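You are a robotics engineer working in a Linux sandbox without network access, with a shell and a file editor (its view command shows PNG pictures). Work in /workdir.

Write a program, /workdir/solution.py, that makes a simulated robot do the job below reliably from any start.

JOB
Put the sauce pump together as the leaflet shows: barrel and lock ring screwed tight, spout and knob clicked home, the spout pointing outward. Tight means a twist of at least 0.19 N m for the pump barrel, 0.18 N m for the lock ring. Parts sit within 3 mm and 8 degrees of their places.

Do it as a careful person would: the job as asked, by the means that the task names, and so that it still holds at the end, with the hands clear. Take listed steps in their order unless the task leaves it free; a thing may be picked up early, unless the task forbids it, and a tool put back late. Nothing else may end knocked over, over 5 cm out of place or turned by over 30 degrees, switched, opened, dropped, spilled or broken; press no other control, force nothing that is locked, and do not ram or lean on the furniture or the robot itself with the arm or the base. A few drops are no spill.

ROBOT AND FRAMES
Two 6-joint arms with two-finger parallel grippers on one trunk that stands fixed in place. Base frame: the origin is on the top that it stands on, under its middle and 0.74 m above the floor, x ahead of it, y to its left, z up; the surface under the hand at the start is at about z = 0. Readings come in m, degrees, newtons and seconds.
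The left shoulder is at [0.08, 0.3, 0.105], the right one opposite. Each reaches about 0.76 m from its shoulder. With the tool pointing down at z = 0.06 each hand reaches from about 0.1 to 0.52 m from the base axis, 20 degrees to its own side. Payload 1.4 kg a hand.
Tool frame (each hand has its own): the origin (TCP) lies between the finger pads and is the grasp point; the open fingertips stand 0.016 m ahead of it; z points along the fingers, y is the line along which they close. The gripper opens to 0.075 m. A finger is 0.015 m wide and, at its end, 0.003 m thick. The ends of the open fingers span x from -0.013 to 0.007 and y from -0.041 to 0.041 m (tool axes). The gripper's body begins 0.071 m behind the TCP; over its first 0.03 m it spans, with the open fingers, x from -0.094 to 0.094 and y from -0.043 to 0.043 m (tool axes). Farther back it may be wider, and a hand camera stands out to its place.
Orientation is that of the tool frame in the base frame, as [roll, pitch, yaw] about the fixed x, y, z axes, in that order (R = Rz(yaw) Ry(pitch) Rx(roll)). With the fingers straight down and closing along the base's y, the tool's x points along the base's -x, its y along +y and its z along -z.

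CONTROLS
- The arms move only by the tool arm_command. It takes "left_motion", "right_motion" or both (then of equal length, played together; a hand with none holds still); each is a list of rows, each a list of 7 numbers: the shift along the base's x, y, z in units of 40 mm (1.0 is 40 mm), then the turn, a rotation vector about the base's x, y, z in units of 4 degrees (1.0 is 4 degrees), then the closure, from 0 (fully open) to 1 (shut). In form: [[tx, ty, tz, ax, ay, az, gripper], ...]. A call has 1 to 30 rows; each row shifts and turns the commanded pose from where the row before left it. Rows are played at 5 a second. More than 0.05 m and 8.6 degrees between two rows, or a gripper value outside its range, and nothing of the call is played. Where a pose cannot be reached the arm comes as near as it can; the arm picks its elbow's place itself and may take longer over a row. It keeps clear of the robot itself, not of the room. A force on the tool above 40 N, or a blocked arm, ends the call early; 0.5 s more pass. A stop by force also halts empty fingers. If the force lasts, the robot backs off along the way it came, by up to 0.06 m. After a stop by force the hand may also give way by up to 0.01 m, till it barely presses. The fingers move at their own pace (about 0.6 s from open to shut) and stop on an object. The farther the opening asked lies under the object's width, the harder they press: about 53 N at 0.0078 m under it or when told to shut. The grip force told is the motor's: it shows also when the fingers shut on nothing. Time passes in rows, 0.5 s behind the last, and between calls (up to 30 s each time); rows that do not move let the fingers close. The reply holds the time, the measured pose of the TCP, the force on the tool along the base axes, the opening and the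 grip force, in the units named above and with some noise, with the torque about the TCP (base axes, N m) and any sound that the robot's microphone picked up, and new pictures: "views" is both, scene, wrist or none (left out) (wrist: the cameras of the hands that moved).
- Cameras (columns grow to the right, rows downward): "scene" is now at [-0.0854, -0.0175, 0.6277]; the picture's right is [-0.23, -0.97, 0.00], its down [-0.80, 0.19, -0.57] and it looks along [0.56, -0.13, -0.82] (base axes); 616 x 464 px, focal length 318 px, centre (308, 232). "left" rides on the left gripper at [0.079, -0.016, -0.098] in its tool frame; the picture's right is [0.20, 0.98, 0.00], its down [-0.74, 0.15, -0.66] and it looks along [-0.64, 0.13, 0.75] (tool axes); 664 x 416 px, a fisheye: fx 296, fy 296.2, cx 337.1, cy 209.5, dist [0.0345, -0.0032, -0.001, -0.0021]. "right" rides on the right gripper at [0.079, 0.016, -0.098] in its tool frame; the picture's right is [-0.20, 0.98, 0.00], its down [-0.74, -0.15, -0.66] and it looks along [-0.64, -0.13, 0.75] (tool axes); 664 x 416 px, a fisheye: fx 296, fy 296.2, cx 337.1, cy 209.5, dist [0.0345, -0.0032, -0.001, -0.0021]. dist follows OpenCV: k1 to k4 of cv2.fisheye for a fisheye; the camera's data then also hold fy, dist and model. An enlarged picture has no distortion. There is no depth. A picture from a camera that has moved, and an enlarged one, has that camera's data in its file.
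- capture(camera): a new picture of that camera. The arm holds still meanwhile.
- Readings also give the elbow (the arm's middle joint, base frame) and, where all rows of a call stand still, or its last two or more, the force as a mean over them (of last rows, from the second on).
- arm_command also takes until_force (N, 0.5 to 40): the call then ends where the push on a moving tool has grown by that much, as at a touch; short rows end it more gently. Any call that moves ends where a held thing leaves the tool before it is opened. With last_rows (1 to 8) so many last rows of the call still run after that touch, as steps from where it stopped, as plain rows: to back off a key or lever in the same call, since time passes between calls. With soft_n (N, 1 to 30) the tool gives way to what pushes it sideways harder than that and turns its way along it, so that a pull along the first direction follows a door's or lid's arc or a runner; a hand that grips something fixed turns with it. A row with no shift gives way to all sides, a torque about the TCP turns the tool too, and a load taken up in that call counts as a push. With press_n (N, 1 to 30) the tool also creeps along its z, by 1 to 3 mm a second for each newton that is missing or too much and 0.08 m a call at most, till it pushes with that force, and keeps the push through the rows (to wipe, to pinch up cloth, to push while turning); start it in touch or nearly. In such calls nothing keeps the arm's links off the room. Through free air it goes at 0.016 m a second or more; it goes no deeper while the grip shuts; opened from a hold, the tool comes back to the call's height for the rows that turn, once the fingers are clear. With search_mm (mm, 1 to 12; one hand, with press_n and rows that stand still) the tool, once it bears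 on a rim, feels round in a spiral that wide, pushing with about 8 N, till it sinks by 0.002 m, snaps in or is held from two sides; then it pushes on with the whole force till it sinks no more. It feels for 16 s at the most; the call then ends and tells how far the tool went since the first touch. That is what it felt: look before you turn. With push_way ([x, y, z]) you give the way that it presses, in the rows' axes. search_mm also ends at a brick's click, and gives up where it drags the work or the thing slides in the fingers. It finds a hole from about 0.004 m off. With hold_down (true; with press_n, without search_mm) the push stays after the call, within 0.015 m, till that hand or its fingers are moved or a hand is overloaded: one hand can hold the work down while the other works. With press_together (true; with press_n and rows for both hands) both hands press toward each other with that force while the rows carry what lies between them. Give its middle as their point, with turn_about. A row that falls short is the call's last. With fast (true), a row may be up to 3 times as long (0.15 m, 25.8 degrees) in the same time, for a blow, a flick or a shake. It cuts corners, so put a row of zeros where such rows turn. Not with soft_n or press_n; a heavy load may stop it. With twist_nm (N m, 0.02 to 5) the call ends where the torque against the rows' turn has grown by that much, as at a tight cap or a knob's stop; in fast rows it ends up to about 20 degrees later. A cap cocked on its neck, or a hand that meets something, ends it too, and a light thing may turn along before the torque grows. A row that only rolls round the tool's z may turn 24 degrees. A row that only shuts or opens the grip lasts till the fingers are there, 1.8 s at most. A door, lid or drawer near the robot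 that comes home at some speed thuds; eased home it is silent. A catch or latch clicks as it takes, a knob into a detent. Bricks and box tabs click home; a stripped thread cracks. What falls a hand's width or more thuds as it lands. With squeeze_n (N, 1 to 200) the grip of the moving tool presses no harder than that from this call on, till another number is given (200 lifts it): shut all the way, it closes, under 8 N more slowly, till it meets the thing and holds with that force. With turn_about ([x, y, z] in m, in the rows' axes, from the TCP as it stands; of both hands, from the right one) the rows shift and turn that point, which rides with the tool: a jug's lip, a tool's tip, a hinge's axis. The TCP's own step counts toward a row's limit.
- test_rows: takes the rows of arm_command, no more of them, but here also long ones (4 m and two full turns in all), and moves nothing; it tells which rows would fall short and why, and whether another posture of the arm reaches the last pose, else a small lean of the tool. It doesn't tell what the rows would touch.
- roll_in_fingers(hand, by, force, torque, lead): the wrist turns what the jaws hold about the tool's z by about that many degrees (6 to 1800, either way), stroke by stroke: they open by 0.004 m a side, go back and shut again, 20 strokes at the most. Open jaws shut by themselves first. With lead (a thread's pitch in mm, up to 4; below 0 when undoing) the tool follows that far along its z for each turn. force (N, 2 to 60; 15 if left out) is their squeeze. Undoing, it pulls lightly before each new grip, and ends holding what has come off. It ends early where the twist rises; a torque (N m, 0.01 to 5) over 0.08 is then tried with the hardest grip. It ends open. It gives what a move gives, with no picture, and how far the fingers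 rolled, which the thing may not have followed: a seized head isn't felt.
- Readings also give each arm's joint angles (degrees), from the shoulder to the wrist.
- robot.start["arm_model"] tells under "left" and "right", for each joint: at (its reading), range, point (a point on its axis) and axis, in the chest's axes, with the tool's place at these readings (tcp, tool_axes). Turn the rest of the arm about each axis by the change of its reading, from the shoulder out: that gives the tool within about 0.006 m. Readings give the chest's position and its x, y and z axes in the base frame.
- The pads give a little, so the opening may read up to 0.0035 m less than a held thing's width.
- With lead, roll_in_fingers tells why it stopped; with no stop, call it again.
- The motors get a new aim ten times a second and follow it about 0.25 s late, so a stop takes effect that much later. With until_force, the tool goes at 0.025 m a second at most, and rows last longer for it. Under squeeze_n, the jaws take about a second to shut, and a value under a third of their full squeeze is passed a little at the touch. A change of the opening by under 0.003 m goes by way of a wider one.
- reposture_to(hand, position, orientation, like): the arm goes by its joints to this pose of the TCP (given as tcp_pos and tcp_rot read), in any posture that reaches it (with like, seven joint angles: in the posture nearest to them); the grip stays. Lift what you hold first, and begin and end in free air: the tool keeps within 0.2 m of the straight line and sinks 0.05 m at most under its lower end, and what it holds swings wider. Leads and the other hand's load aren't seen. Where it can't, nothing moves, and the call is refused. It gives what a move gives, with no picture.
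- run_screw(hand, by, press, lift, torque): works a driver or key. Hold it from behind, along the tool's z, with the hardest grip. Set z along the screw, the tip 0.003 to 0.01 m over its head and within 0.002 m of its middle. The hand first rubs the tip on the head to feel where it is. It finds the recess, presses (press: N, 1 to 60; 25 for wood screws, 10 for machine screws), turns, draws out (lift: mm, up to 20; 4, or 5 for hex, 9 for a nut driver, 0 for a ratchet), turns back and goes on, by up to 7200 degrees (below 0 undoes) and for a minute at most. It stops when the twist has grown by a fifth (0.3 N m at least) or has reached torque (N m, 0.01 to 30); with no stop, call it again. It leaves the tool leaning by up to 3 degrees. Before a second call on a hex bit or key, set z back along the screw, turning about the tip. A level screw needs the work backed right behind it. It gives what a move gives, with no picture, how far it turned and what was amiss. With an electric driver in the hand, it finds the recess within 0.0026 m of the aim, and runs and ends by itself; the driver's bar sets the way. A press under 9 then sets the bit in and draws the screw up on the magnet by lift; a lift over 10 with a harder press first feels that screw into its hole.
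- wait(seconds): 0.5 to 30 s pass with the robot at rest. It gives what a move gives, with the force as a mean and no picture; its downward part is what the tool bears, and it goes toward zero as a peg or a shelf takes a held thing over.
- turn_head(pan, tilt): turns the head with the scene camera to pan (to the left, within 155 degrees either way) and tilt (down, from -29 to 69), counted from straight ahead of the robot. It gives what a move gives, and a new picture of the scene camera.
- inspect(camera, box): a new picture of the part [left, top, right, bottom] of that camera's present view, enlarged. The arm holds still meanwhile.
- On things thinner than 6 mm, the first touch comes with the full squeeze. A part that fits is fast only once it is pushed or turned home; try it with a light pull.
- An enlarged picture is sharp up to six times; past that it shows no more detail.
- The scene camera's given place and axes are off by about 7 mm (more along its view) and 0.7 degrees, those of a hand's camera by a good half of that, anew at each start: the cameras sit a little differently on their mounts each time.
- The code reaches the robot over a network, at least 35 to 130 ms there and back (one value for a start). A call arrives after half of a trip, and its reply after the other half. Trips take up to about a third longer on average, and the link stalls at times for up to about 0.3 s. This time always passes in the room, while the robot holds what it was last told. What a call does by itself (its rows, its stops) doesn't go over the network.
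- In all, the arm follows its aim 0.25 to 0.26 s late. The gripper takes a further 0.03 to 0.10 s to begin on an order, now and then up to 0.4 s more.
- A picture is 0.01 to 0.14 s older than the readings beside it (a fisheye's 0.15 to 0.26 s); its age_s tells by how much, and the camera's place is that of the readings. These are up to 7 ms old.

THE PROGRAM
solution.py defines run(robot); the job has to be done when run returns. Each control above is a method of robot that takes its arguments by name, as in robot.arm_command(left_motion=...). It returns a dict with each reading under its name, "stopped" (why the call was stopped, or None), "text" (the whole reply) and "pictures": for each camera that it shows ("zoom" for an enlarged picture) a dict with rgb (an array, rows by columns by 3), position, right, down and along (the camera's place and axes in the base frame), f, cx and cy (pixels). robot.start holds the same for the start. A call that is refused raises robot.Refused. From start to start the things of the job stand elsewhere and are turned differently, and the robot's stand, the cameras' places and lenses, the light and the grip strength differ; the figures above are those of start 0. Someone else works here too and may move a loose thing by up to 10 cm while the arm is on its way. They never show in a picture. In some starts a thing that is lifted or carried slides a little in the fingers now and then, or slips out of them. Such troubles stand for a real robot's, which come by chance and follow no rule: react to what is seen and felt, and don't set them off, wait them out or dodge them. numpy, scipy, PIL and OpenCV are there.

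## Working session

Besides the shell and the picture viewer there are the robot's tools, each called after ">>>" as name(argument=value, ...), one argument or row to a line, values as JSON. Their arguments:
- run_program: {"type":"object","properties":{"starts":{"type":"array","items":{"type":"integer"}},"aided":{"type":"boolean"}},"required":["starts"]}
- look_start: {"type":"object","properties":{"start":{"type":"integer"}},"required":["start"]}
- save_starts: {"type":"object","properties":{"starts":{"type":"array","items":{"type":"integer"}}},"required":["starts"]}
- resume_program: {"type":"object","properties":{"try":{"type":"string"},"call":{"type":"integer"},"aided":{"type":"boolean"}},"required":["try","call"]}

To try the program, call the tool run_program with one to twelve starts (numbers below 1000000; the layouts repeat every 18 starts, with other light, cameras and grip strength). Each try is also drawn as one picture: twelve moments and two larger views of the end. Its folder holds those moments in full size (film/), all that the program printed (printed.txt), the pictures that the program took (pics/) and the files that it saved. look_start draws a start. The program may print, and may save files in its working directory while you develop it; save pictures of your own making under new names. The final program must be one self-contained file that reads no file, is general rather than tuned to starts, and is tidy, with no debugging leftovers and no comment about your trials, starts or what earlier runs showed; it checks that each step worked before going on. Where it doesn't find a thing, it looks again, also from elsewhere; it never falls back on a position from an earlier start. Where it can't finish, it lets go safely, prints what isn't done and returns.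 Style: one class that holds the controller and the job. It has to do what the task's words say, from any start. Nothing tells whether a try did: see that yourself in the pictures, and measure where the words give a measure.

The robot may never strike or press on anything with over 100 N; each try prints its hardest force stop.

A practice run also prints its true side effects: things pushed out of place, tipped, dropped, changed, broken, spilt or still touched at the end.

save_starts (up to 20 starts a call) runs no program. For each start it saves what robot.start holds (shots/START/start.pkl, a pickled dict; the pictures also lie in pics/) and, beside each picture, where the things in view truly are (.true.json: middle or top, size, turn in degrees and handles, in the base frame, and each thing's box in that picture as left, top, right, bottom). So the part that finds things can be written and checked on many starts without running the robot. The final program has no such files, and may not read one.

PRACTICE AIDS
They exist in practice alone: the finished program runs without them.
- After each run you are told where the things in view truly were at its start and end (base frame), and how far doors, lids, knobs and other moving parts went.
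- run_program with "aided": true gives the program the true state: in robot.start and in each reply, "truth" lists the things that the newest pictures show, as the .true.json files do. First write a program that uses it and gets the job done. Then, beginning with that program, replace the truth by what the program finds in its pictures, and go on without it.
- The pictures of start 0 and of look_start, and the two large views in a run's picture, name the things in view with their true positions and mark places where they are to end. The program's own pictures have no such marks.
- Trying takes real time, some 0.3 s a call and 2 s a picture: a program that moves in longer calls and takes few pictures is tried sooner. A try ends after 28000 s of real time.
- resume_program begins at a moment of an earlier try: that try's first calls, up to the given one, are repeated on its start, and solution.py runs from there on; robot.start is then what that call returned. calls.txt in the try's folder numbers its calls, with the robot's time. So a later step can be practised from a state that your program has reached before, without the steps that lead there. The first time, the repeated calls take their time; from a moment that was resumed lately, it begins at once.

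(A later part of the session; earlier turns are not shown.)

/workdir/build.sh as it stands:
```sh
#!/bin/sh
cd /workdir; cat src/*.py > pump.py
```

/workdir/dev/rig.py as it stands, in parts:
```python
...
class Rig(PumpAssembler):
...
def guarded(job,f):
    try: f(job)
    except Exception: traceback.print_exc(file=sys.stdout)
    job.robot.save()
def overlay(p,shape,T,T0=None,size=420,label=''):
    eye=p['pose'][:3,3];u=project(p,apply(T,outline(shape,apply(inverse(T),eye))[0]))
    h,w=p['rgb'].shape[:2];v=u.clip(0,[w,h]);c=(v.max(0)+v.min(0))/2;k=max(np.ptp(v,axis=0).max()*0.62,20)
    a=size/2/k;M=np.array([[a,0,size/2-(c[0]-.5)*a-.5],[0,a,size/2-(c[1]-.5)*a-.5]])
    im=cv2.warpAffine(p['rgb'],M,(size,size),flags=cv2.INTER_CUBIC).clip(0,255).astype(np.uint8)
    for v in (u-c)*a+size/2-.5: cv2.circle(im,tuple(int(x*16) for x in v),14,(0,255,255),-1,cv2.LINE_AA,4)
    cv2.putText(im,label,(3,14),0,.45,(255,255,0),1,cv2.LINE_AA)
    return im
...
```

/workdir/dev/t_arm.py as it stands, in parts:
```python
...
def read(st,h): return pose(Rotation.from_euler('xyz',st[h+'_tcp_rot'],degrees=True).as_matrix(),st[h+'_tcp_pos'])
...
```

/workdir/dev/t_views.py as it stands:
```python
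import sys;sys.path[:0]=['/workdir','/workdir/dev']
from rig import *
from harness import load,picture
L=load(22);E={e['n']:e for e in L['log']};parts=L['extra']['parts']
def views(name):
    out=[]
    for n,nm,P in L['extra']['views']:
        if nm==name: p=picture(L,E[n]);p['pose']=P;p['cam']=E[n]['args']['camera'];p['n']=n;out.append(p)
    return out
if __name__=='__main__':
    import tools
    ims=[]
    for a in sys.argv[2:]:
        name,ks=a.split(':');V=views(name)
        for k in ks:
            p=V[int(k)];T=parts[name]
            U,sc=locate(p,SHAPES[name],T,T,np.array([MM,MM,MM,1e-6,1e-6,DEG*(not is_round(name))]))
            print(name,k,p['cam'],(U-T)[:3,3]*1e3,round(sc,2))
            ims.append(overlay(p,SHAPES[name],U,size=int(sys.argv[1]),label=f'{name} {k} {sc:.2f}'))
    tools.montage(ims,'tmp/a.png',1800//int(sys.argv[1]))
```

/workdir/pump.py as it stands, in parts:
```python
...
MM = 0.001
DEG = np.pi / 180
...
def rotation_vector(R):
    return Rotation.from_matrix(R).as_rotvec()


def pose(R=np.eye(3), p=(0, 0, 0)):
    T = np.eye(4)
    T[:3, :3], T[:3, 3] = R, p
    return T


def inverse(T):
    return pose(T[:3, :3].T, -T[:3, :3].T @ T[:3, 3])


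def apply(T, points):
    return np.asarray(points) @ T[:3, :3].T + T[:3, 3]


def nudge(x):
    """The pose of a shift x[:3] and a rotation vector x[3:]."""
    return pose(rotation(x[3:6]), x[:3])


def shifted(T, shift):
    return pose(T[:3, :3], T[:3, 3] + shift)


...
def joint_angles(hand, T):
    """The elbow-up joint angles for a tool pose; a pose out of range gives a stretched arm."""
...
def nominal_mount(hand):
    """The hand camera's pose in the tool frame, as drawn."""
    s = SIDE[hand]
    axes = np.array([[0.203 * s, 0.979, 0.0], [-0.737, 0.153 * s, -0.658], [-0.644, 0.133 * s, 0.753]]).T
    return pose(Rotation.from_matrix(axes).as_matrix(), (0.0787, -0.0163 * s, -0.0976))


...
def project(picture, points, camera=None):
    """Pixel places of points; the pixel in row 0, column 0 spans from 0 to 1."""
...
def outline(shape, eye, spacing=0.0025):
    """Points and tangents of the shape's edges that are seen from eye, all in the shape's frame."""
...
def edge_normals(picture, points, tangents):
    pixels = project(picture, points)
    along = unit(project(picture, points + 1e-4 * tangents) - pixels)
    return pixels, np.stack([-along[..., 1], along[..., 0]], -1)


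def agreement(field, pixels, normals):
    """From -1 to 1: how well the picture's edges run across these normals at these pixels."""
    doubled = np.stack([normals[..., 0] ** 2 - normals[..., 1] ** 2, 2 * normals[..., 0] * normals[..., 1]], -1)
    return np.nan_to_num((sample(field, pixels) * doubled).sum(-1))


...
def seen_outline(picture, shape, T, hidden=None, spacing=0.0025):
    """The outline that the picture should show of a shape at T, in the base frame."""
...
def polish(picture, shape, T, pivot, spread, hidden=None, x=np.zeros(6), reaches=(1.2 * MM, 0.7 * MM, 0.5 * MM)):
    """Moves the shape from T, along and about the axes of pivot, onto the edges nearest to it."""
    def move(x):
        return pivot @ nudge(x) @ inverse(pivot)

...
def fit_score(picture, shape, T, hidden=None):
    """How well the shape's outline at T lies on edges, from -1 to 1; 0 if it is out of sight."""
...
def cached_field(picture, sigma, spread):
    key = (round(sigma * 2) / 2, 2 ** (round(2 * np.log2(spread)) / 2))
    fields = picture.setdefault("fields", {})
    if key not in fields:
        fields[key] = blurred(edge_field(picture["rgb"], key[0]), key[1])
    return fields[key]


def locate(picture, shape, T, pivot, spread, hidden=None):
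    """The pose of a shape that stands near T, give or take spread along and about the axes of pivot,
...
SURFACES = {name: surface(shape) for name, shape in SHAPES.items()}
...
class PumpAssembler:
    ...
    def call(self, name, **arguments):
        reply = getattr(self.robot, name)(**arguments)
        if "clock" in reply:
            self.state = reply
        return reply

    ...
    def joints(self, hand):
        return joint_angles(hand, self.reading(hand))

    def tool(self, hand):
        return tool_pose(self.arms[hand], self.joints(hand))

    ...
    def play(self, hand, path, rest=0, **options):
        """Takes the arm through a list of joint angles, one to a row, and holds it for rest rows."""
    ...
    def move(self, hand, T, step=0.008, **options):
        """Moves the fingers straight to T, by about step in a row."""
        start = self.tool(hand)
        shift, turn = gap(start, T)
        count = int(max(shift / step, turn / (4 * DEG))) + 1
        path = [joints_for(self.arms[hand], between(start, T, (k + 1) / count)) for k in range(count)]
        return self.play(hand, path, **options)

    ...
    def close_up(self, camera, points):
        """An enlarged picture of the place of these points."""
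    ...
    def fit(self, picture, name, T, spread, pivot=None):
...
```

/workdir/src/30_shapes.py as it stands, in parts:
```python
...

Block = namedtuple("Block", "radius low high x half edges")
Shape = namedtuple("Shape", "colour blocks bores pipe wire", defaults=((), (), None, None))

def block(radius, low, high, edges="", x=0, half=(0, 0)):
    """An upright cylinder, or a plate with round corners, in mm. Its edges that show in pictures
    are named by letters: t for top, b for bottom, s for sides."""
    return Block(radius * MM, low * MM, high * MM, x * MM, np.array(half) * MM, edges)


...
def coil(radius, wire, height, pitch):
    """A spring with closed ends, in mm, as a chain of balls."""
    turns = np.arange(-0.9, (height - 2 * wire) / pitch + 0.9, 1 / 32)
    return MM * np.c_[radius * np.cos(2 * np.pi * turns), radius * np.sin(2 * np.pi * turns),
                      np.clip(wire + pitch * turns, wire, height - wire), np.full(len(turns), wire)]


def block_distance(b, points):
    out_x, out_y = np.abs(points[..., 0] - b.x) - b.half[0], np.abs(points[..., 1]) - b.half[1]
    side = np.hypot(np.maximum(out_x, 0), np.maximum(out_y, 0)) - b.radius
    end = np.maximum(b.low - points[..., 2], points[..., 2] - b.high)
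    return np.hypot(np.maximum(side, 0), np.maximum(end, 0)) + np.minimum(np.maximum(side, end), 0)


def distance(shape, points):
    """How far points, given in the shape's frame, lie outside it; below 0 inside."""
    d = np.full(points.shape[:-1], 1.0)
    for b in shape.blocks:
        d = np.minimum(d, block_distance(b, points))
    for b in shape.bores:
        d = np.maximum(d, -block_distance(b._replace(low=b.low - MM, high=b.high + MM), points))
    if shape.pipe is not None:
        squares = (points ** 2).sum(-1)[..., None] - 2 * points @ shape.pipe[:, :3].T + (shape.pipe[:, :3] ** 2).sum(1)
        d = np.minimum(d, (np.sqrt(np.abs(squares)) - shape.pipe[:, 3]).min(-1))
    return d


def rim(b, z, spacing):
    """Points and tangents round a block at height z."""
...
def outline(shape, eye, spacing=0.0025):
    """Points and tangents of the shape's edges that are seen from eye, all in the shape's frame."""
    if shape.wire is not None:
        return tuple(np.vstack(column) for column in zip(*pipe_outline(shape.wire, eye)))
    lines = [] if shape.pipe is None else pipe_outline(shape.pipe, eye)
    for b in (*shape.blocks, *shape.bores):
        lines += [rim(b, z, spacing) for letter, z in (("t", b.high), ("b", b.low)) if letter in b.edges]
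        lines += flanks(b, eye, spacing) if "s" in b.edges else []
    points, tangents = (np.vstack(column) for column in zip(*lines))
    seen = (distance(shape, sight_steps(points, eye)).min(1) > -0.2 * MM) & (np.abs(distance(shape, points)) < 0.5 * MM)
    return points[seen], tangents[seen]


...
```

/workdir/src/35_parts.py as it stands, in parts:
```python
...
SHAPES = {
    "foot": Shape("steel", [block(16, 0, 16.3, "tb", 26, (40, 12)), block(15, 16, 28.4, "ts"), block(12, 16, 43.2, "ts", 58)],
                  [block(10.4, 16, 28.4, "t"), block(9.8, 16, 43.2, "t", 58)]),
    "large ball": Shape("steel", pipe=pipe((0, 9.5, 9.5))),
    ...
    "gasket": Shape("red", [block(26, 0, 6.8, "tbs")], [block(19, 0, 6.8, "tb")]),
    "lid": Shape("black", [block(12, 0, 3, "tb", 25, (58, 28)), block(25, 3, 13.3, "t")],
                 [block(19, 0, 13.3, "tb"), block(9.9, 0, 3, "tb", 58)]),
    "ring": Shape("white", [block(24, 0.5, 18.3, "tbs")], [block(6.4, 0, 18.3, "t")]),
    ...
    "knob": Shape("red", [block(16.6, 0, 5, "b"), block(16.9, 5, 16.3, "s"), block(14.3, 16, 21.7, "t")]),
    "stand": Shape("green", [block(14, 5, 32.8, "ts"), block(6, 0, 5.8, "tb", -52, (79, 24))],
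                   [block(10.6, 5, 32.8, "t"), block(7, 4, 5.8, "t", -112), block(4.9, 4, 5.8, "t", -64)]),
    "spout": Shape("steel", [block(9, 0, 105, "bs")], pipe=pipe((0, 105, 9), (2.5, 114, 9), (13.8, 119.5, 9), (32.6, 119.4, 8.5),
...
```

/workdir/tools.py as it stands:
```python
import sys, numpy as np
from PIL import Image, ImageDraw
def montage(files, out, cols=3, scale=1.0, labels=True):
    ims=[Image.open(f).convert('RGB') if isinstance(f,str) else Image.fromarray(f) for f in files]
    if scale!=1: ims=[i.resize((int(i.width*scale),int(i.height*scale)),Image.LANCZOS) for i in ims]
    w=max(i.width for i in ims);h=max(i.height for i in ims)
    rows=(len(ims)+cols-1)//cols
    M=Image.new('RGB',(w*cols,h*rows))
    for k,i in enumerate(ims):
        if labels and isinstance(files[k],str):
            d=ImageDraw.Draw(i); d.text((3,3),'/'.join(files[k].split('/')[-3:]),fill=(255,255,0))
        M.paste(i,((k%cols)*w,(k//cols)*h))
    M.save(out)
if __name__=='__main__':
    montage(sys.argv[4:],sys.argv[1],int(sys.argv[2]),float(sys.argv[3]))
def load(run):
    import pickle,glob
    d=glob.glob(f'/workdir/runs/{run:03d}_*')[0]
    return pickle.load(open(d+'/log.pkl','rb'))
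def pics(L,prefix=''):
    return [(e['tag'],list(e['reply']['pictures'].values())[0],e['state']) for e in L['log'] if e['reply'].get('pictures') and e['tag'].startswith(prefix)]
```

View /workdir/tmp/a.png

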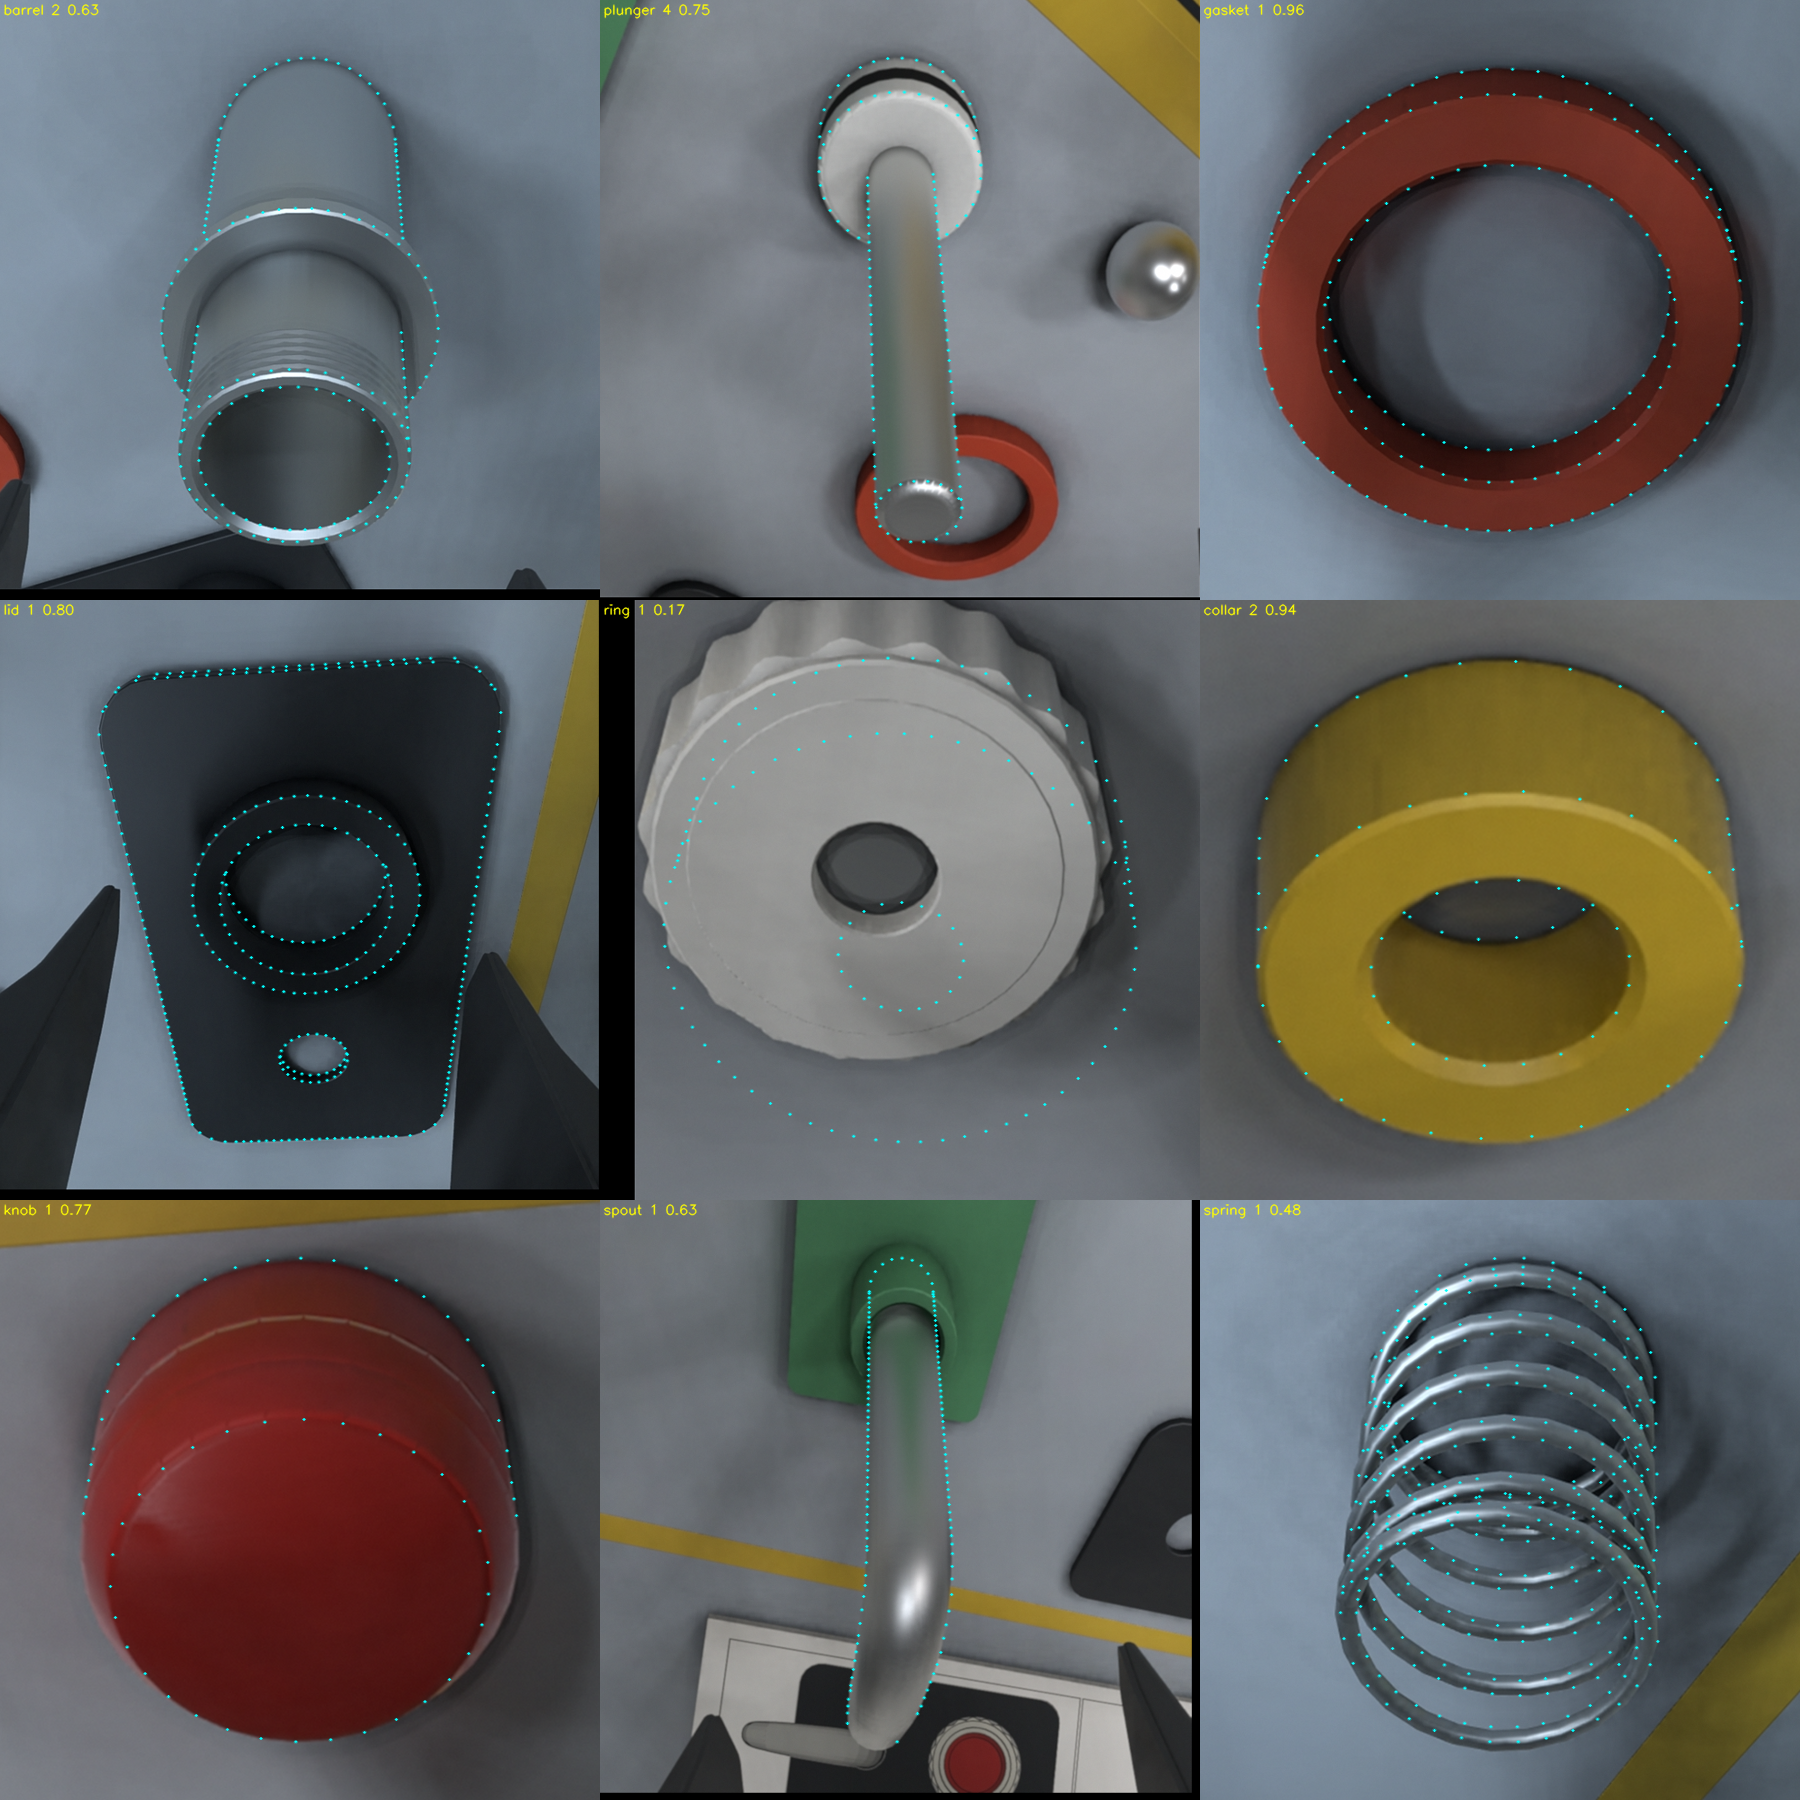

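```bash
cd /workdir; python3 - <<'EOF'
s=open('src/30_shapes.py').read()
s=s.replace('''Block = namedtuple("Block", "radius low high x half edges")''','''Block = namedtuple("Block", "radius low high edges bevel x half")''')
s=s.replace('''def block(radius, low, high, edges="", x=0, half=(0, 0)):
    """An upright cylinder, or a plate with round corners, in mm. Its edges that show in pictures
    are named by letters: t for top, b for bottom, s for sides."""
    return Block(radius * MM, low * MM, high * MM, x * MM, np.array(half) * MM, edges)''','''def block(radius, low, high, edges="", bevel=0, x=0, half=(0, 0)):
    """An upright cylinder, or a plate with round corners, in mm. Its edges that show in pictures are named
    by letters: t for top, b for bottom, s for sides. It narrows by bevel at the top, or widens if that is below 0."""
    return Block(radius * MM, low * MM, high * MM, edges, bevel * MM, x * MM, np.array(half) * MM)''')
s=s.replace('''    side = np.hypot(np.maximum(out_x, 0), np.maximum(out_y, 0)) - b.radius
''','''    narrowing = np.sign(b.bevel) * np.clip(points[..., 2] - b.high + abs(b.bevel), 0, abs(b.bevel))
    side = np.hypot(np.maximum(out_x, 0), np.maximum(out_y, 0)) - b.radius + narrowing
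''')
s=s.replace('''        d = np.maximum(d, -block_distance(b._replace(low=b.low - MM, high=b.high + MM), points))''','''        wider = b._replace(low=b.low - MM, high=b.high + MM, bevel=b.bevel - MM * (b.bevel < 0))
        d = np.maximum(d, -block_distance(wider, points))''')
s=s.replace('''        lines += [rim(b, z, spacing) for letter, z in (("t", b.high), ("b", b.low)) if letter in b.edges]
''','''        rims = {("b", b.radius, b.low), ("t", b.radius, b.high - abs(b.bevel)), ("t", b.radius - b.bevel, b.high)}
        lines += [rim(b._replace(radius=radius), z, spacing) for letter, radius, z in sorted(rims) if letter in b.edges]
''')
open('src/30_shapes.py','w').write(s)
s=open('src/35_parts.py').read()
s=s.replace('"tb", 26, (40','"tb", 0, 26, (40').replace('"ts", 58)','"ts", 0, 58)').replace('"t", 58)','"t", 0, 58)').replace('"tb", 25, (58','"tb", 0, 25, (58').replace('"tb", 58)','"tb", 0, 58)').replace('"tb", -52','"tb", 0, -52').replace('"t", -112','"t", 0, -112').replace('"t", -64','"t", 0, -64')
open('src/35_parts.py','w').write(s)
EOF
sh build.sh; cat > dev/t_dims4.py <<'EOF'
import sys;sys.path[:0]=['/workdir','/workdir/dev']
from t_views import *
import inspect,tools
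FS=dict(
foot=lambda R=20,H=18,c=1,x=26,rb=15,hb=30,cb=.5,ri=10.3,ci=1,rs=13,hs=44,cs=.5,rsi=9.5,csi=1.3,hm=32,lo=.5:Shape('steel',[block(R,lo,H,'tb',c,x,(56-R,28-R)),block(rb,H-1,hb,'ts',cb),block(rs,H-1,hs,'ts',cs,58)],[block(ri,H,hb,'t',-ci),block(rsi,H,hs,'t',-csi,58)]),
barrel=lambda lo=.4,hf=68,cf=.5,rf=25,rn=18.7,cn=.7,rb=15.4,cb=1.2:Shape('steel',[block(20,lo,64,'bs'),block(rf,64,hf,'t',cf),block(rn,67,100,'ts',cn)],[block(rb,0,100,'t',-cb)]),
plunger=lambda r=14.8,lo=.8,h=13,c=.8,z1=4.5,z2=8.5,H=99,cr=1.2,rr=6:Shape('white',[block(r,lo,h,'tb',c),block(r,z1,z2,'tb'),block(rr,12,H,'ts',cr)]),
gasket=lambda lo=.4,h=8,c=.6,ri=19.2,ci=.6,li=.4:Shape('red',[block(26,lo,h,'tbs',c)],[block(ri,li,h,'tb',-ci)]),
lid=lambda R=12,lo=.2,H=3,x=25,rb=25,hb=14,cb=.5,ri=19.2,ci=.6,li=.4,rh=10:Shape('black',[block(R,lo,H,'tb',0,x,(70-R,40-R)),block(rb,H,hb,'t',cb)],[block(ri,li,hb,'tb',-ci),block(rh,0,H,'tb',0,58)]),
ring=lambda R=24,lo=.5,r=23.5,H=19,c=.5,rg=20,ri=6.4,ci=.5,li=15.5:Shape('white',[block(R,lo,16,'bs'),block(r,15,H,'t',c),block(rg,15,H,'t')],[block(ri,li,H,'tb',-ci)]),
collar=lambda lo=.4,h=10,c=.5,ri=6.4,ci=.7,li=.5:Shape('yellow',[block(12,lo,h,'tbs',c)],[block(ri,li,h,'tb',-ci)]),
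knob=lambda r0=16.6,lo=.3,z1=12,r1=17,r2=14.5,h=22.5:Shape('red',[block(r0,lo,5,'b'),block(r1,5,z1,'ts'),block(r2,z1,h,'t')]),
spring=lambda r=13,w=.9,h=36,p=7.4:Shape('wire',[block(14,0,35,'tbs')],wire=coil(r,w,h,p)))
def strength(p,sh,T):
    pts,tan=seen_outline(p,sh,T,None,.0015);px,n=edge_normals(p,pts,tan)
    return agreement(cached_field(p,1.0,1.0),px,n)
name=sys.argv[1];f=FS[name];par={k:v.default for k,v in inspect.signature(f).parameters.items()}
for a in sys.argv[2:]: k,v=a.split('=');par[k]=float(v)
V=views(name);T0=parts[name];sp=np.array([MM,MM,.7*MM,.2*DEG,.2*DEG,DEG*(name in('foot','lid','spring'))+1e-6]);print(T0[:3,3])
P=[locate(p,f(**par),T0,T0,sp*(3,3,1,1,1,1) if name=='ring' else sp)[0] for p in V]
for st in (1,.7,.5,.3,.2):
    for k in par:
        c=par[k]+np.linspace(-1,1,7)*st*(3 if k=='R' and name!='ring' else 1)
        if k[0]=='c': c=np.maximum(c,.15)
        sc=[np.mean(np.concatenate([strength(p,f(**{**par,k:v}),T) for p,T in zip(V,P)])) for v in c];par[k]=round(float(c[np.argmax(sc)]),2)
    P=[T0@nudge(polish(p,f(**par),T0,T0,sp,None,np.r_[(inverse(T0)@T)[:3,3],rotation_vector((inverse(T0)@T)[:3,:3])],(.5*MM,.3*MM,.3*MM))) for p,T in zip(V,P)]
print(name,par,round(max(sc),3))
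for p,T in zip(V,P): print('  ',p['cam'],(T-T0)[:3,3]*1e3,round(fit_score(p,f(**par),T),2),end=';')
print()
tools.montage([overlay(p,f(**par),T,size=600) for p,T in zip(V,P)][:6],f'tmp/d_{name}.png',3)
EOF
(for n in foot plunger lid collar spring; do python3 dev/t_dims4.py $n; done > tmp/o1.txt 2>&1 &  for n in barrel gasket ring knob; do python3 dev/t_dims4.py $n; done > tmp/o2.txt 2>&1; wait); cat tmp/o1.txt tmp/o2.txt
```

```text
[ 0.18  0.04 -0.  ]
foot {'R': 20.4, 'H': 18.53, 'c': 0.9, 'x': 25.9, 'rb': 15.07, 'hb': 30.0, 'cb': 0.33, 'ri': 10.46, 'ci': 1.0, 'rs': 13.0, 'hs': 43.93, 'cs': 0.26, 'rsi': 9.4, 'csi': 1.47, 'hm': 29.3, 'lo': 2.97} 0.672
   scene [ 0.25  0.21 -0.1 ] 0.73;   left [ 1.19 -0.46 -0.19] 0.69;   left [ 0.63 -0.44 -0.6 ] 0.74;   left [ 0.24  0.54 -0.63] 0.76;   left [-0.47 -0.37 -0.83] 0.72;   right [-0.55  1.16 -0.16] 0.73;   right [-0.93 -0.65 -0.32] 0.68;   right [-0.01 -0.4  -0.32] 0.7;   right [ 0.63 -0.42 -0.76] 0.74;
[ 0.25 -0.06 -0.  ]
plunger {'r': 14.73, 'lo': 1.39, 'h': 12.87, 'c': 0.15, 'z1': 4.93, 'z2': 8.51, 'H': 98.83, 'cr': 1.2, 'rr': 5.83} 0.755
   scene [-4.46  1.26  9.14] 0.8;   left [-1.09  1.19  2.52] 0.83;   left [-1.25  0.33  2.04] 0.83;   right [-0.47  1.15  4.18] 0.84;   right [-2.48 -1.13  3.59] 0.79;   right [ 0.4  -1.34  3.92] 0.81;   right [-1.62 -2.37  2.6 ] 0.78;
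[ 0.43  0.06 -0.  ]
lid {'R': 12.0, 'lo': -0.2, 'H': 2.93, 'x': 25.0, 'rb': 25.17, 'hb': 13.17, 'cb': 0.15, 'ri': 18.94, 'ci': 0.15, 'li': 0.1, 'rh': 9.7} 0.771
   scene [ 1.26  0.68 -0.04] 0.89;   left [ 0.26 -0.55 -0.25] 0.76;   left [ 0.63  0.6  -0.83] 0.8;   left [-0.68  0.34 -0.6 ] 0.83;   right [ 0.85 -0.13  0.08] 0.81;   right [-0.19 -1.2  -0.17] 0.85;
[ 0.41 -0.24 -0.  ]
collar {'lo': 0.23, 'h': 9.93, 'c': 0.36, 'ri': 6.4, 'ci': 0.8, 'li': -2.2} 0.815
   scene [ 1.31  0.37 -0.15] 0.9;   right [ 1.29  0.59 -0.16] 0.88;   right [-0.04  1.31 -0.49] 0.9;   right [ 0.15  0.68 -0.55] 0.9;   right [-0.85  0.11 -0.59] 0.87;
[ 0.17 -0.19 -0.  ]
spring {'r': 13.0, 'w': 0.9, 'h': 36.33, 'p': 7.4} 0.49
   scene [ 2.73 -1.39 -3.73] 0.52;   left [-2.3   1.54 -0.1 ] 0.54;   left [-0.69  1.72 -0.17] 0.57;   right [ 0.61  0.12 -1.53] 0.55;   right [ 0.26 -1.65  1.59] 0.51;
[ 0.28  0.14 -0.  ]
barrel {'lo': -0.23, 'hf': 67.93, 'cf': 0.4, 'rf': 25.0, 'rn': 18.6, 'cn': 0.5, 'rb': 15.4, 'cb': 1.27} 0.663
   scene [ 2.62  1.4  -2.51] 0.75;   left [ 0.9   0.26 -0.95] 0.73;   left [ 1.02  0.5  -0.77] 0.74;   left [ 0.11  1.03 -1.02] 0.72;   left [-0.12 -0.53 -0.62] 0.73;   right [ 0.43 -1.43 -1.18] 0.7;
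[ 0.32  0.   -0.  ]
gasket {'lo': 0.34, 'h': 8.0, 'c': 0.37, 'ri': 19.03, 'ci': 0.77, 'li': 0.8} 0.834
   scene [ 1.59  0.51 -1.54] 0.9;   left [-0.49 -1.12 -1.22] 0.9;   left [ 0.81  0.25 -1.3 ] 0.9;   left [-0.09  0.46 -1.16] 0.9;   left [-0.77 -1.38 -1.38] 0.89;   right [ 0.74  0.28 -0.74] 0.89;   right [-1.7   0.65 -0.61] 0.88;   right [-0.38  0.27 -0.76] 0.9;
[ 0.52 -0.27 -0.  ]
ring {'R': 23.67, 'lo': 1.27, 'r': 23.43, 'H': 19.0, 'c': 0.4, 'rg': 19.44, 'ri': 6.5, 'ci': 0.15, 'li': 14.86} 0.486
   scene [0.02 1.5  0.9 ] 0.62;   right [-9.77  4.31 -0.58] 0.4;   right [ 0.08  1.72 -0.61] 0.65;   right [-1.32  1.4  -0.47] 0.64;
[ 0.27 -0.35 -0.  ]
knob {'r0': 16.84, 'lo': 1.19, 'z1': 12.17, 'r1': 17.0, 'r2': 14.5, 'h': 22.57} 0.659
   scene [ 4.52 -2.72 -6.78] 0.76;   right [ 2.01  0.15 -2.25] 0.75;   right [ 0.65  0.62 -2.37] 0.71;   right [ 0.96  0.28 -2.18] 0.75;
```

```bash
cd /workdir; cat > tmp/x.py <<'EOF'
import sys;sys.path[:0]=['/workdir','/workdir/dev']
from t_views import *
import tools
V=views('ring');ims=[]
for p in V:
    T=parts['ring'];u=project(p,apply(T,outline(SHAPES['ring'],apply(inverse(T),p['pose'][:3,3]))[0]));im=p['rgb'].astype(np.uint8).copy()
    for v in u: cv2.circle(im,tuple(int(x) for x in v),2,(0,255,255),-1)
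    ims.append(im);e=E[p['n']];print(p['n'],e['state'].get('right_joint angles'),p.get('age_s'),E[p['n']-1]['reply']['text'][:100].split('\n')[0])
tools.montage(ims,'tmp/a.png',4,.65)
EOF
rm tmp/a.png; python3 tmp/x.py
```

```text
102 [-105.0, 7.2, 0.0, 69.0, 79.6, 89.9, 0.2] 0.029 5.95 times; it has an f, cx and cy of its own
179 [-0.9, 47.1, 0.0, 53.7, 75.5, 91.9, 68.2] 0.22 clock: 338.3
181 [4.5, 36.6, 0.0, 65.4, 60.2, 92.2, 3.5] 0.198 clock: 341.8
183 [4.6, 23.8, 0.0, 94.7, 28.3, 91.9, 3.0] 0.198 clock: 344.0
```

View /workdir/tmp/a.png

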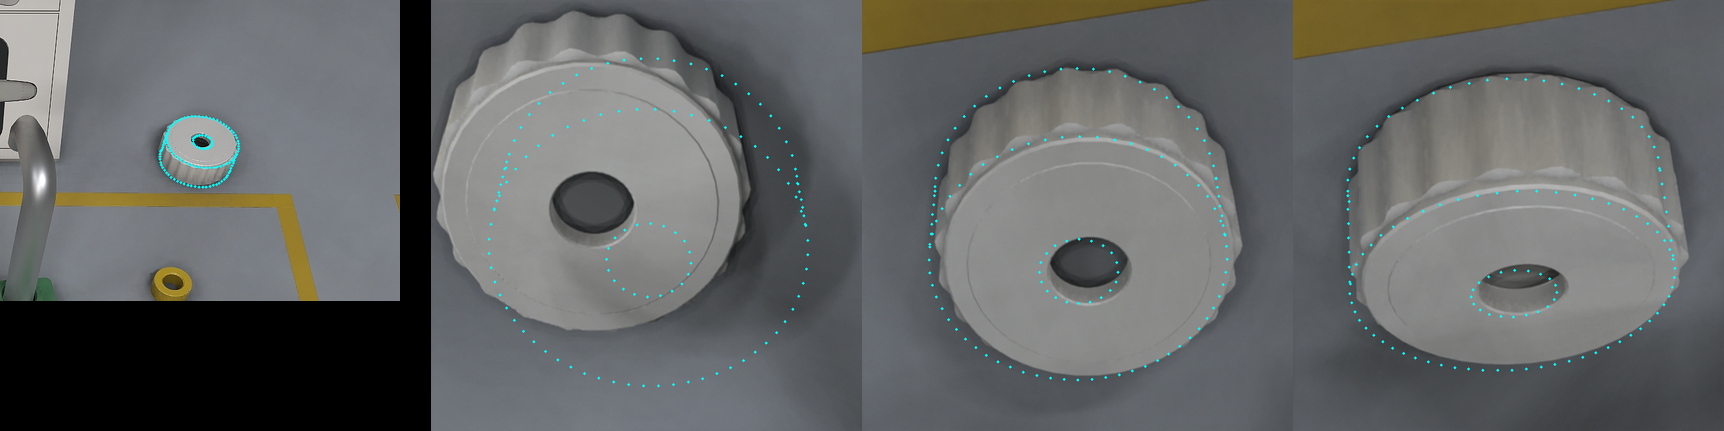

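```bash
cd /workdir; cat > tmp/x.py <<'EOF'
import sys;sys.path[:0]=['/workdir','/workdir/dev']
from t_views import *
for n,nm,P in L['extra']['views']:
    e=E[n];h=e['args']['camera']
    if h=='scene':continue
    p=e['reply']['pictures']['zoom'];st=e['state']
    R=pose(Rotation.from_euler('xyz',st[h+'_tcp_rot'],degrees=True).as_matrix(),st[h+'_tcp_pos'])
    C=pose(np.array([p['right'],p['down'],p['along']]).T,p['position']);D=inverse(R@nominal_mount(h))@C
    if nm in('ring','collar','knob'):print(n,nm,h,D[:3,3]*1e3,rotation_vector(D[:3,:3])/DEG,np.array(st[h+'_joint angles']),joint_angles(h,R)/DEG,len(E[n-1]['args'][h+'_motion']),list(e['reply'].keys()))
print(E[178]['reply']['text']);print(np.array(E[178]['args']['right_motion']))
EOF
python3 tmp/x.py
```

```text
179 ring right [-0.51  0.41  0.54] [0.03 0.1  0.05] [-0.9 47.1  0.  53.7 75.5 91.9 68.2] [-0.87 47.2  53.59 75.64  1.92 68.2 ] 2 ['stopped', 'text', '5.51 times; it has an f, cx and cy of its own', 'truth', 'pictures']
181 ring right [-0.74 -0.04  0.02] [ 0.02 -0.03 -0.01] [ 4.5 36.6  0.  65.4 60.2 92.2  3.5] [ 4.53 36.6  65.43 60.18  2.21  3.46] 12 ['stopped', 'text', '5.46 times; it has an f, cx and cy of its own', 'truth', 'pictures']
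183 ring right [-0.87 -0.37  0.1 ] [ 0.03  0.   -0.03] [ 4.6 23.8  0.  94.7 28.3 91.9  3. ] [ 4.54 23.86 94.68 28.31  1.94  2.96] 6 ['stopped', 'text', '5.01 times; it has an f, cx and cy of its own', 'truth', 'pictures']
185 collar right [-0.42  0.38  1.1 ] [0.12 0.03 0.  ] [ 4.6 19.   0.  93.5 64.4 91.5 66.9] [ 4.6  18.95 93.51 64.37  1.58 66.9 ] 13 ['stopped', 'text', '5.67 times; it has an f, cx and cy of its own', 'truth', 'pictures']
187 collar right [-0.81 -0.21  0.07] [ 0.03 -0.05 -0.07] [ 11.4  13.5   0.  107.9  40.7  91.8   3.8] [ 11.41  13.51 107.87  40.7    1.74   3.81] 12 ['stopped', 'text', '5.78 times; it has an f, cx and cy of its own', 'truth', 'pictures']
189 collar right [-0.68 -0.26  0.4 ] [ 0.02 -0.02  0.03] [11.4 26.7  0.  90.3 59.9 91.5  3.5] [11.38 26.68 90.29 59.91  1.49  3.48] 4 ['stopped', 'text', '5.78 times; it has an f, cx and cy of its own', 'truth', 'pictures']
191 collar right [-1.11 -0.14 -0.16] [ 0.05  0.   -0.04] [ 11.5   1.8   0.  124.6  20.8  91.7   3.5] [ 11.51   1.77 124.58  20.79   1.78   3.53] 7 ['stopped', 'text', '5.74 times; it has an f, cx and cy of its own', 'truth', 'pictures']
193 knob right [-0.15  0.43  0.75] [ 0.11 -0.02  0.04] [-23.4  -8.4   0.  128.   57.2  92.1  62.3] [-23.45  -8.43 128.05  57.11   2.13  62.24] 20 ['stopped', 'text', '5.72 times; it has an f, cx and cy of its own', 'truth', 'pictures']
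195 knob right [-0.86  0.4   0.61] [ 0.09 -0.03  0.03] [-13.3 -16.8   0.  134.7  44.3  92.2   2.8] [-13.29 -16.87 134.78  44.28   2.19   2.78] 12 ['stopped', 'text', '5.66 times; it has an f, cx and cy of its own', 'truth', 'pictures']
197 knob right [-0.2  -0.79 -0.35] [ 0.12 -0.12 -0.02] [ -2.3  -7.5   0.  127.4  57.3  91.7 -56.4] [ -2.3   -7.46 127.44  57.24   1.6  -56.43] 13 ['stopped', 'text', '5.71 times; it has an f, cx and cy of its own', 'truth', 'pictures']
clock: 338.3
left_tcp_pos: [-0.0276, 0.6245, 0.2498]
left_tcp_rot: [-179.9, 24.0, -75.2]
left_force: [-0.4, 0.2, 0.2]
left_moment: [0.0, 0.04, 0.03]
left_width: 0.0751
left_grasp_force: 0.0
left_joint angles: [-105.2, 8.1, 0.0, 67.1, 80.8, 89.8, -0.4]
left_elbow: [0.0478, 0.3595, 0.3665]
right_tcp_pos: [0.5248, -0.2718, 0.0553]
right_tcp_rot: [177.4, 3.1, 110.8]
right_force: [-0.4, 0.2, 0.2]
right_moment: [0.01, 0.01, 0.02]
right_width: 0.0751
right_grasp_force: 0.0
right_joint angles: [-0.9, 47.1, 0.0, 53.7, 75.5, 91.9, 68.2]
right_elbow: [0.2727, -0.3011, 0.2858]
right joints allow a turn about the tool's z of: [50.0, -190.0]
chest position: [-0.0001, 0.0002, 0.1049]
chest axes: [[1.0, 0.0, 0.0], [0.0, 1.0, 0.0], [0.0, 0.0, 1.0]]
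head pan, tilt: [-0.1, 60.0]
[[-0.31  0.   -0.56  0.01  0.78 -0.    0.  ]
 [ 0.    0.    0.    0.    0.    0.    0.  ]]
```

```bash
cd /workdir; cat > solution.py <<'EOF'
import sys; sys.path.insert(0,'/workdir/dev')
from rig import *
def go(j):
    h='right';P=j.parts['ring'];j.play(h,[],rest=1)
    def m(): j.fit(j.close_up(h,apply(P,SURFACES['ring']*(1.8,1.8,1))),'ring',P,(5*MM,5*MM,0,0,0,0));print(j.joints(h)/DEG)
    m();j.call('wait',seconds=2);m()
    T=j.tool(h)
    for d in ((0,0,.02),(0,0,0),(-.02,0,0),(0,0,0),(0,.02,0),(0,0,0),(0,-.02,0),(0,0,0)):
        j.move(h,shifted(T,d),rest=1);m()
def run(robot): guarded(Rig(robot,(13,'cal')),go)
EOF
```

```text
(no output)
```

>>> resume_program(
  try="022_start0",
  call=178,
  aided=true,
)

```text
start 0: the program ran to its end; ended at 357 s after 20 calls; force stops 0; side effects: none; picture: runs/023_start0/film.png
truly, at the start (base frame, m): valve foot middle [0.172, 0.018, 0.022], turned -99.0 degrees; large ball middle [0.241, -0.008, 0.01], turned -103.0 degrees; small ball middle [0.322, -0.217, 0.007], turned 2.0 degrees; return spring middle [0.173, -0.191, 0.018], turned -171.0 degrees; plunger middle [0.254, -0.063, 0.05], turned -151.0 degrees; lid gasket middle [0.319, 0.005, 0.004], turned 174.0 degrees; pump lid middle [0.426, 0.031, 0.007], turned -89.0 degrees; portion collar middle [0.406, -0.236, 0.005], turned -87.0 degrees; portion collar middle [0.352, -0.323, 0.005], turned 129.0 degrees; pump barrel middle [0.283, 0.142, 0.05], turned 43.0 degrees; spout tube middle [0.403, -0.129, 0.068], turned 6.0 degrees; lock ring middle [0.521, -0.269, 0.009], turned 26.0 degrees; plunger knob middle [0.273, -0.35, 0.012], turned 17.0 degrees; jet strainer middle [0.391, -0.453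, 0.016], turned 90.0 degrees; jet strainer middle [0.347, -0.453, 0.016], turned 90.0 degrees; jet strainer middle [0.303, -0.453, 0.016], turned 90.0 degrees
truly, at the end (base frame, m): valve foot middle [0.172, 0.018, 0.022], turned -99.0 degrees; large ball middle [0.241, -0.008, 0.01], turned -103.0 degrees; small ball middle [0.322, -0.217, 0.007], turned 2.0 degrees; return spring middle [0.173, -0.191, 0.018], turned -171.0 degrees; plunger middle [0.254, -0.063, 0.05], turned -151.0 degrees; lid gasket middle [0.319, 0.005, 0.004], turned 174.0 degrees; pump lid middle [0.426, 0.031, 0.007], turned -89.0 degrees; portion collar middle [0.406, -0.236, 0.005], turned -87.0 degrees; portion collar middle [0.352, -0.323, 0.005], turned 129.0 degrees; pump barrel middle [0.283, 0.142, 0.05], turned 43.0 degrees; spout tube middle [0.403, -0.129, 0.068], turned 6.0 degrees; lock ring middle [0.521, -0.269, 0.009], turned 26.0 degrees; plunger knob middle [0.273, -0.35, 0.012], turned 17.0 degrees; jet strainer middle [0.391, -0.453, 0.016], turned 90.0 degrees; drying block middle [0.323, -0.137, 0.017], turned -84.0 degrees; jet strainer middle [0.347, -0.453, 0.016], turned 90.0 degrees
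resumed at 96 drift 0.6806119966618278
  [98] fit ring 0.50 at [ 522.12 -269.08   -0.  ] d [ 1.62  0.06 -0.  ] w [ 0. -0.  0.]
[-0.84 47.33 53.86 75.97  1.99 68.17]
  [100] fit ring 0.49 at [ 522.17 -268.9    -0.  ] d [ 1.67  0.24 -0.  ] w [ 0. -0.  0.]
[-0.84 47.3  53.94 75.92  1.99 68.17]
  [102] fit ring 0.50 at [ 521.8  -268.24   -0.  ] d [ 1.3  0.9 -0. ] w [ 0. -0.  0.]
[-0.8  47.66 48.85 80.11  1.99 68.18]
  [104] fit ring 0.49 at [ 521.83 -268.59   -0.  ] d [ 1.33  0.55 -0.  ] w [ 0. -0.  0.]
[-0.89 47.75 53.79 76.06  1.95 68.14]
  [106] fit ring 0.48 at [ 521.63 -268.86   -0.  ] d [ 1.13  0.28 -0.  ] w [ 0.  0. -0.]
[-0.91 41.15 64.78 71.45  1.97 68.2 ]
  [108] fit ring 0.45 at [ 521.42 -267.1    -0.  ] d [ 0.92  2.04 -0.  ] w [ 0. -0.  0.]
[-0.74 46.83 54.02 75.68  1.96 68.24]
  [110] fit ring 0.44 at [ 521.98 -266.94   -0.  ] d [ 1.48  2.2  -0.  ] w [ 0. -0. -0.]
[ 1.55 47.33 53.87 76.11  1.91 70.46]
  [112] fit ring 0.47 at [ 521.79 -268.42   -0.  ] d [ 1.29  0.72 -0.  ] w [ 0. -0.  0.]
[-0.64 47.37 54.14 75.79  1.95 68.47]
  [114] fit ring 0.56 at [ 521.97 -268.38   -0.  ] d [ 1.47  0.76 -0.  ] w [ 0. -0.  0.]
[-3.51 47.98 52.59 76.46  1.94 65.49]
  [116] fit ring 0.49 at [ 522.04 -266.96   -0.  ] d [ 1.54  2.18 -0.  ] w [ 0. -0.  0.]
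[-0.76 47.61 53.92 76.06  1.94 67.96]
```

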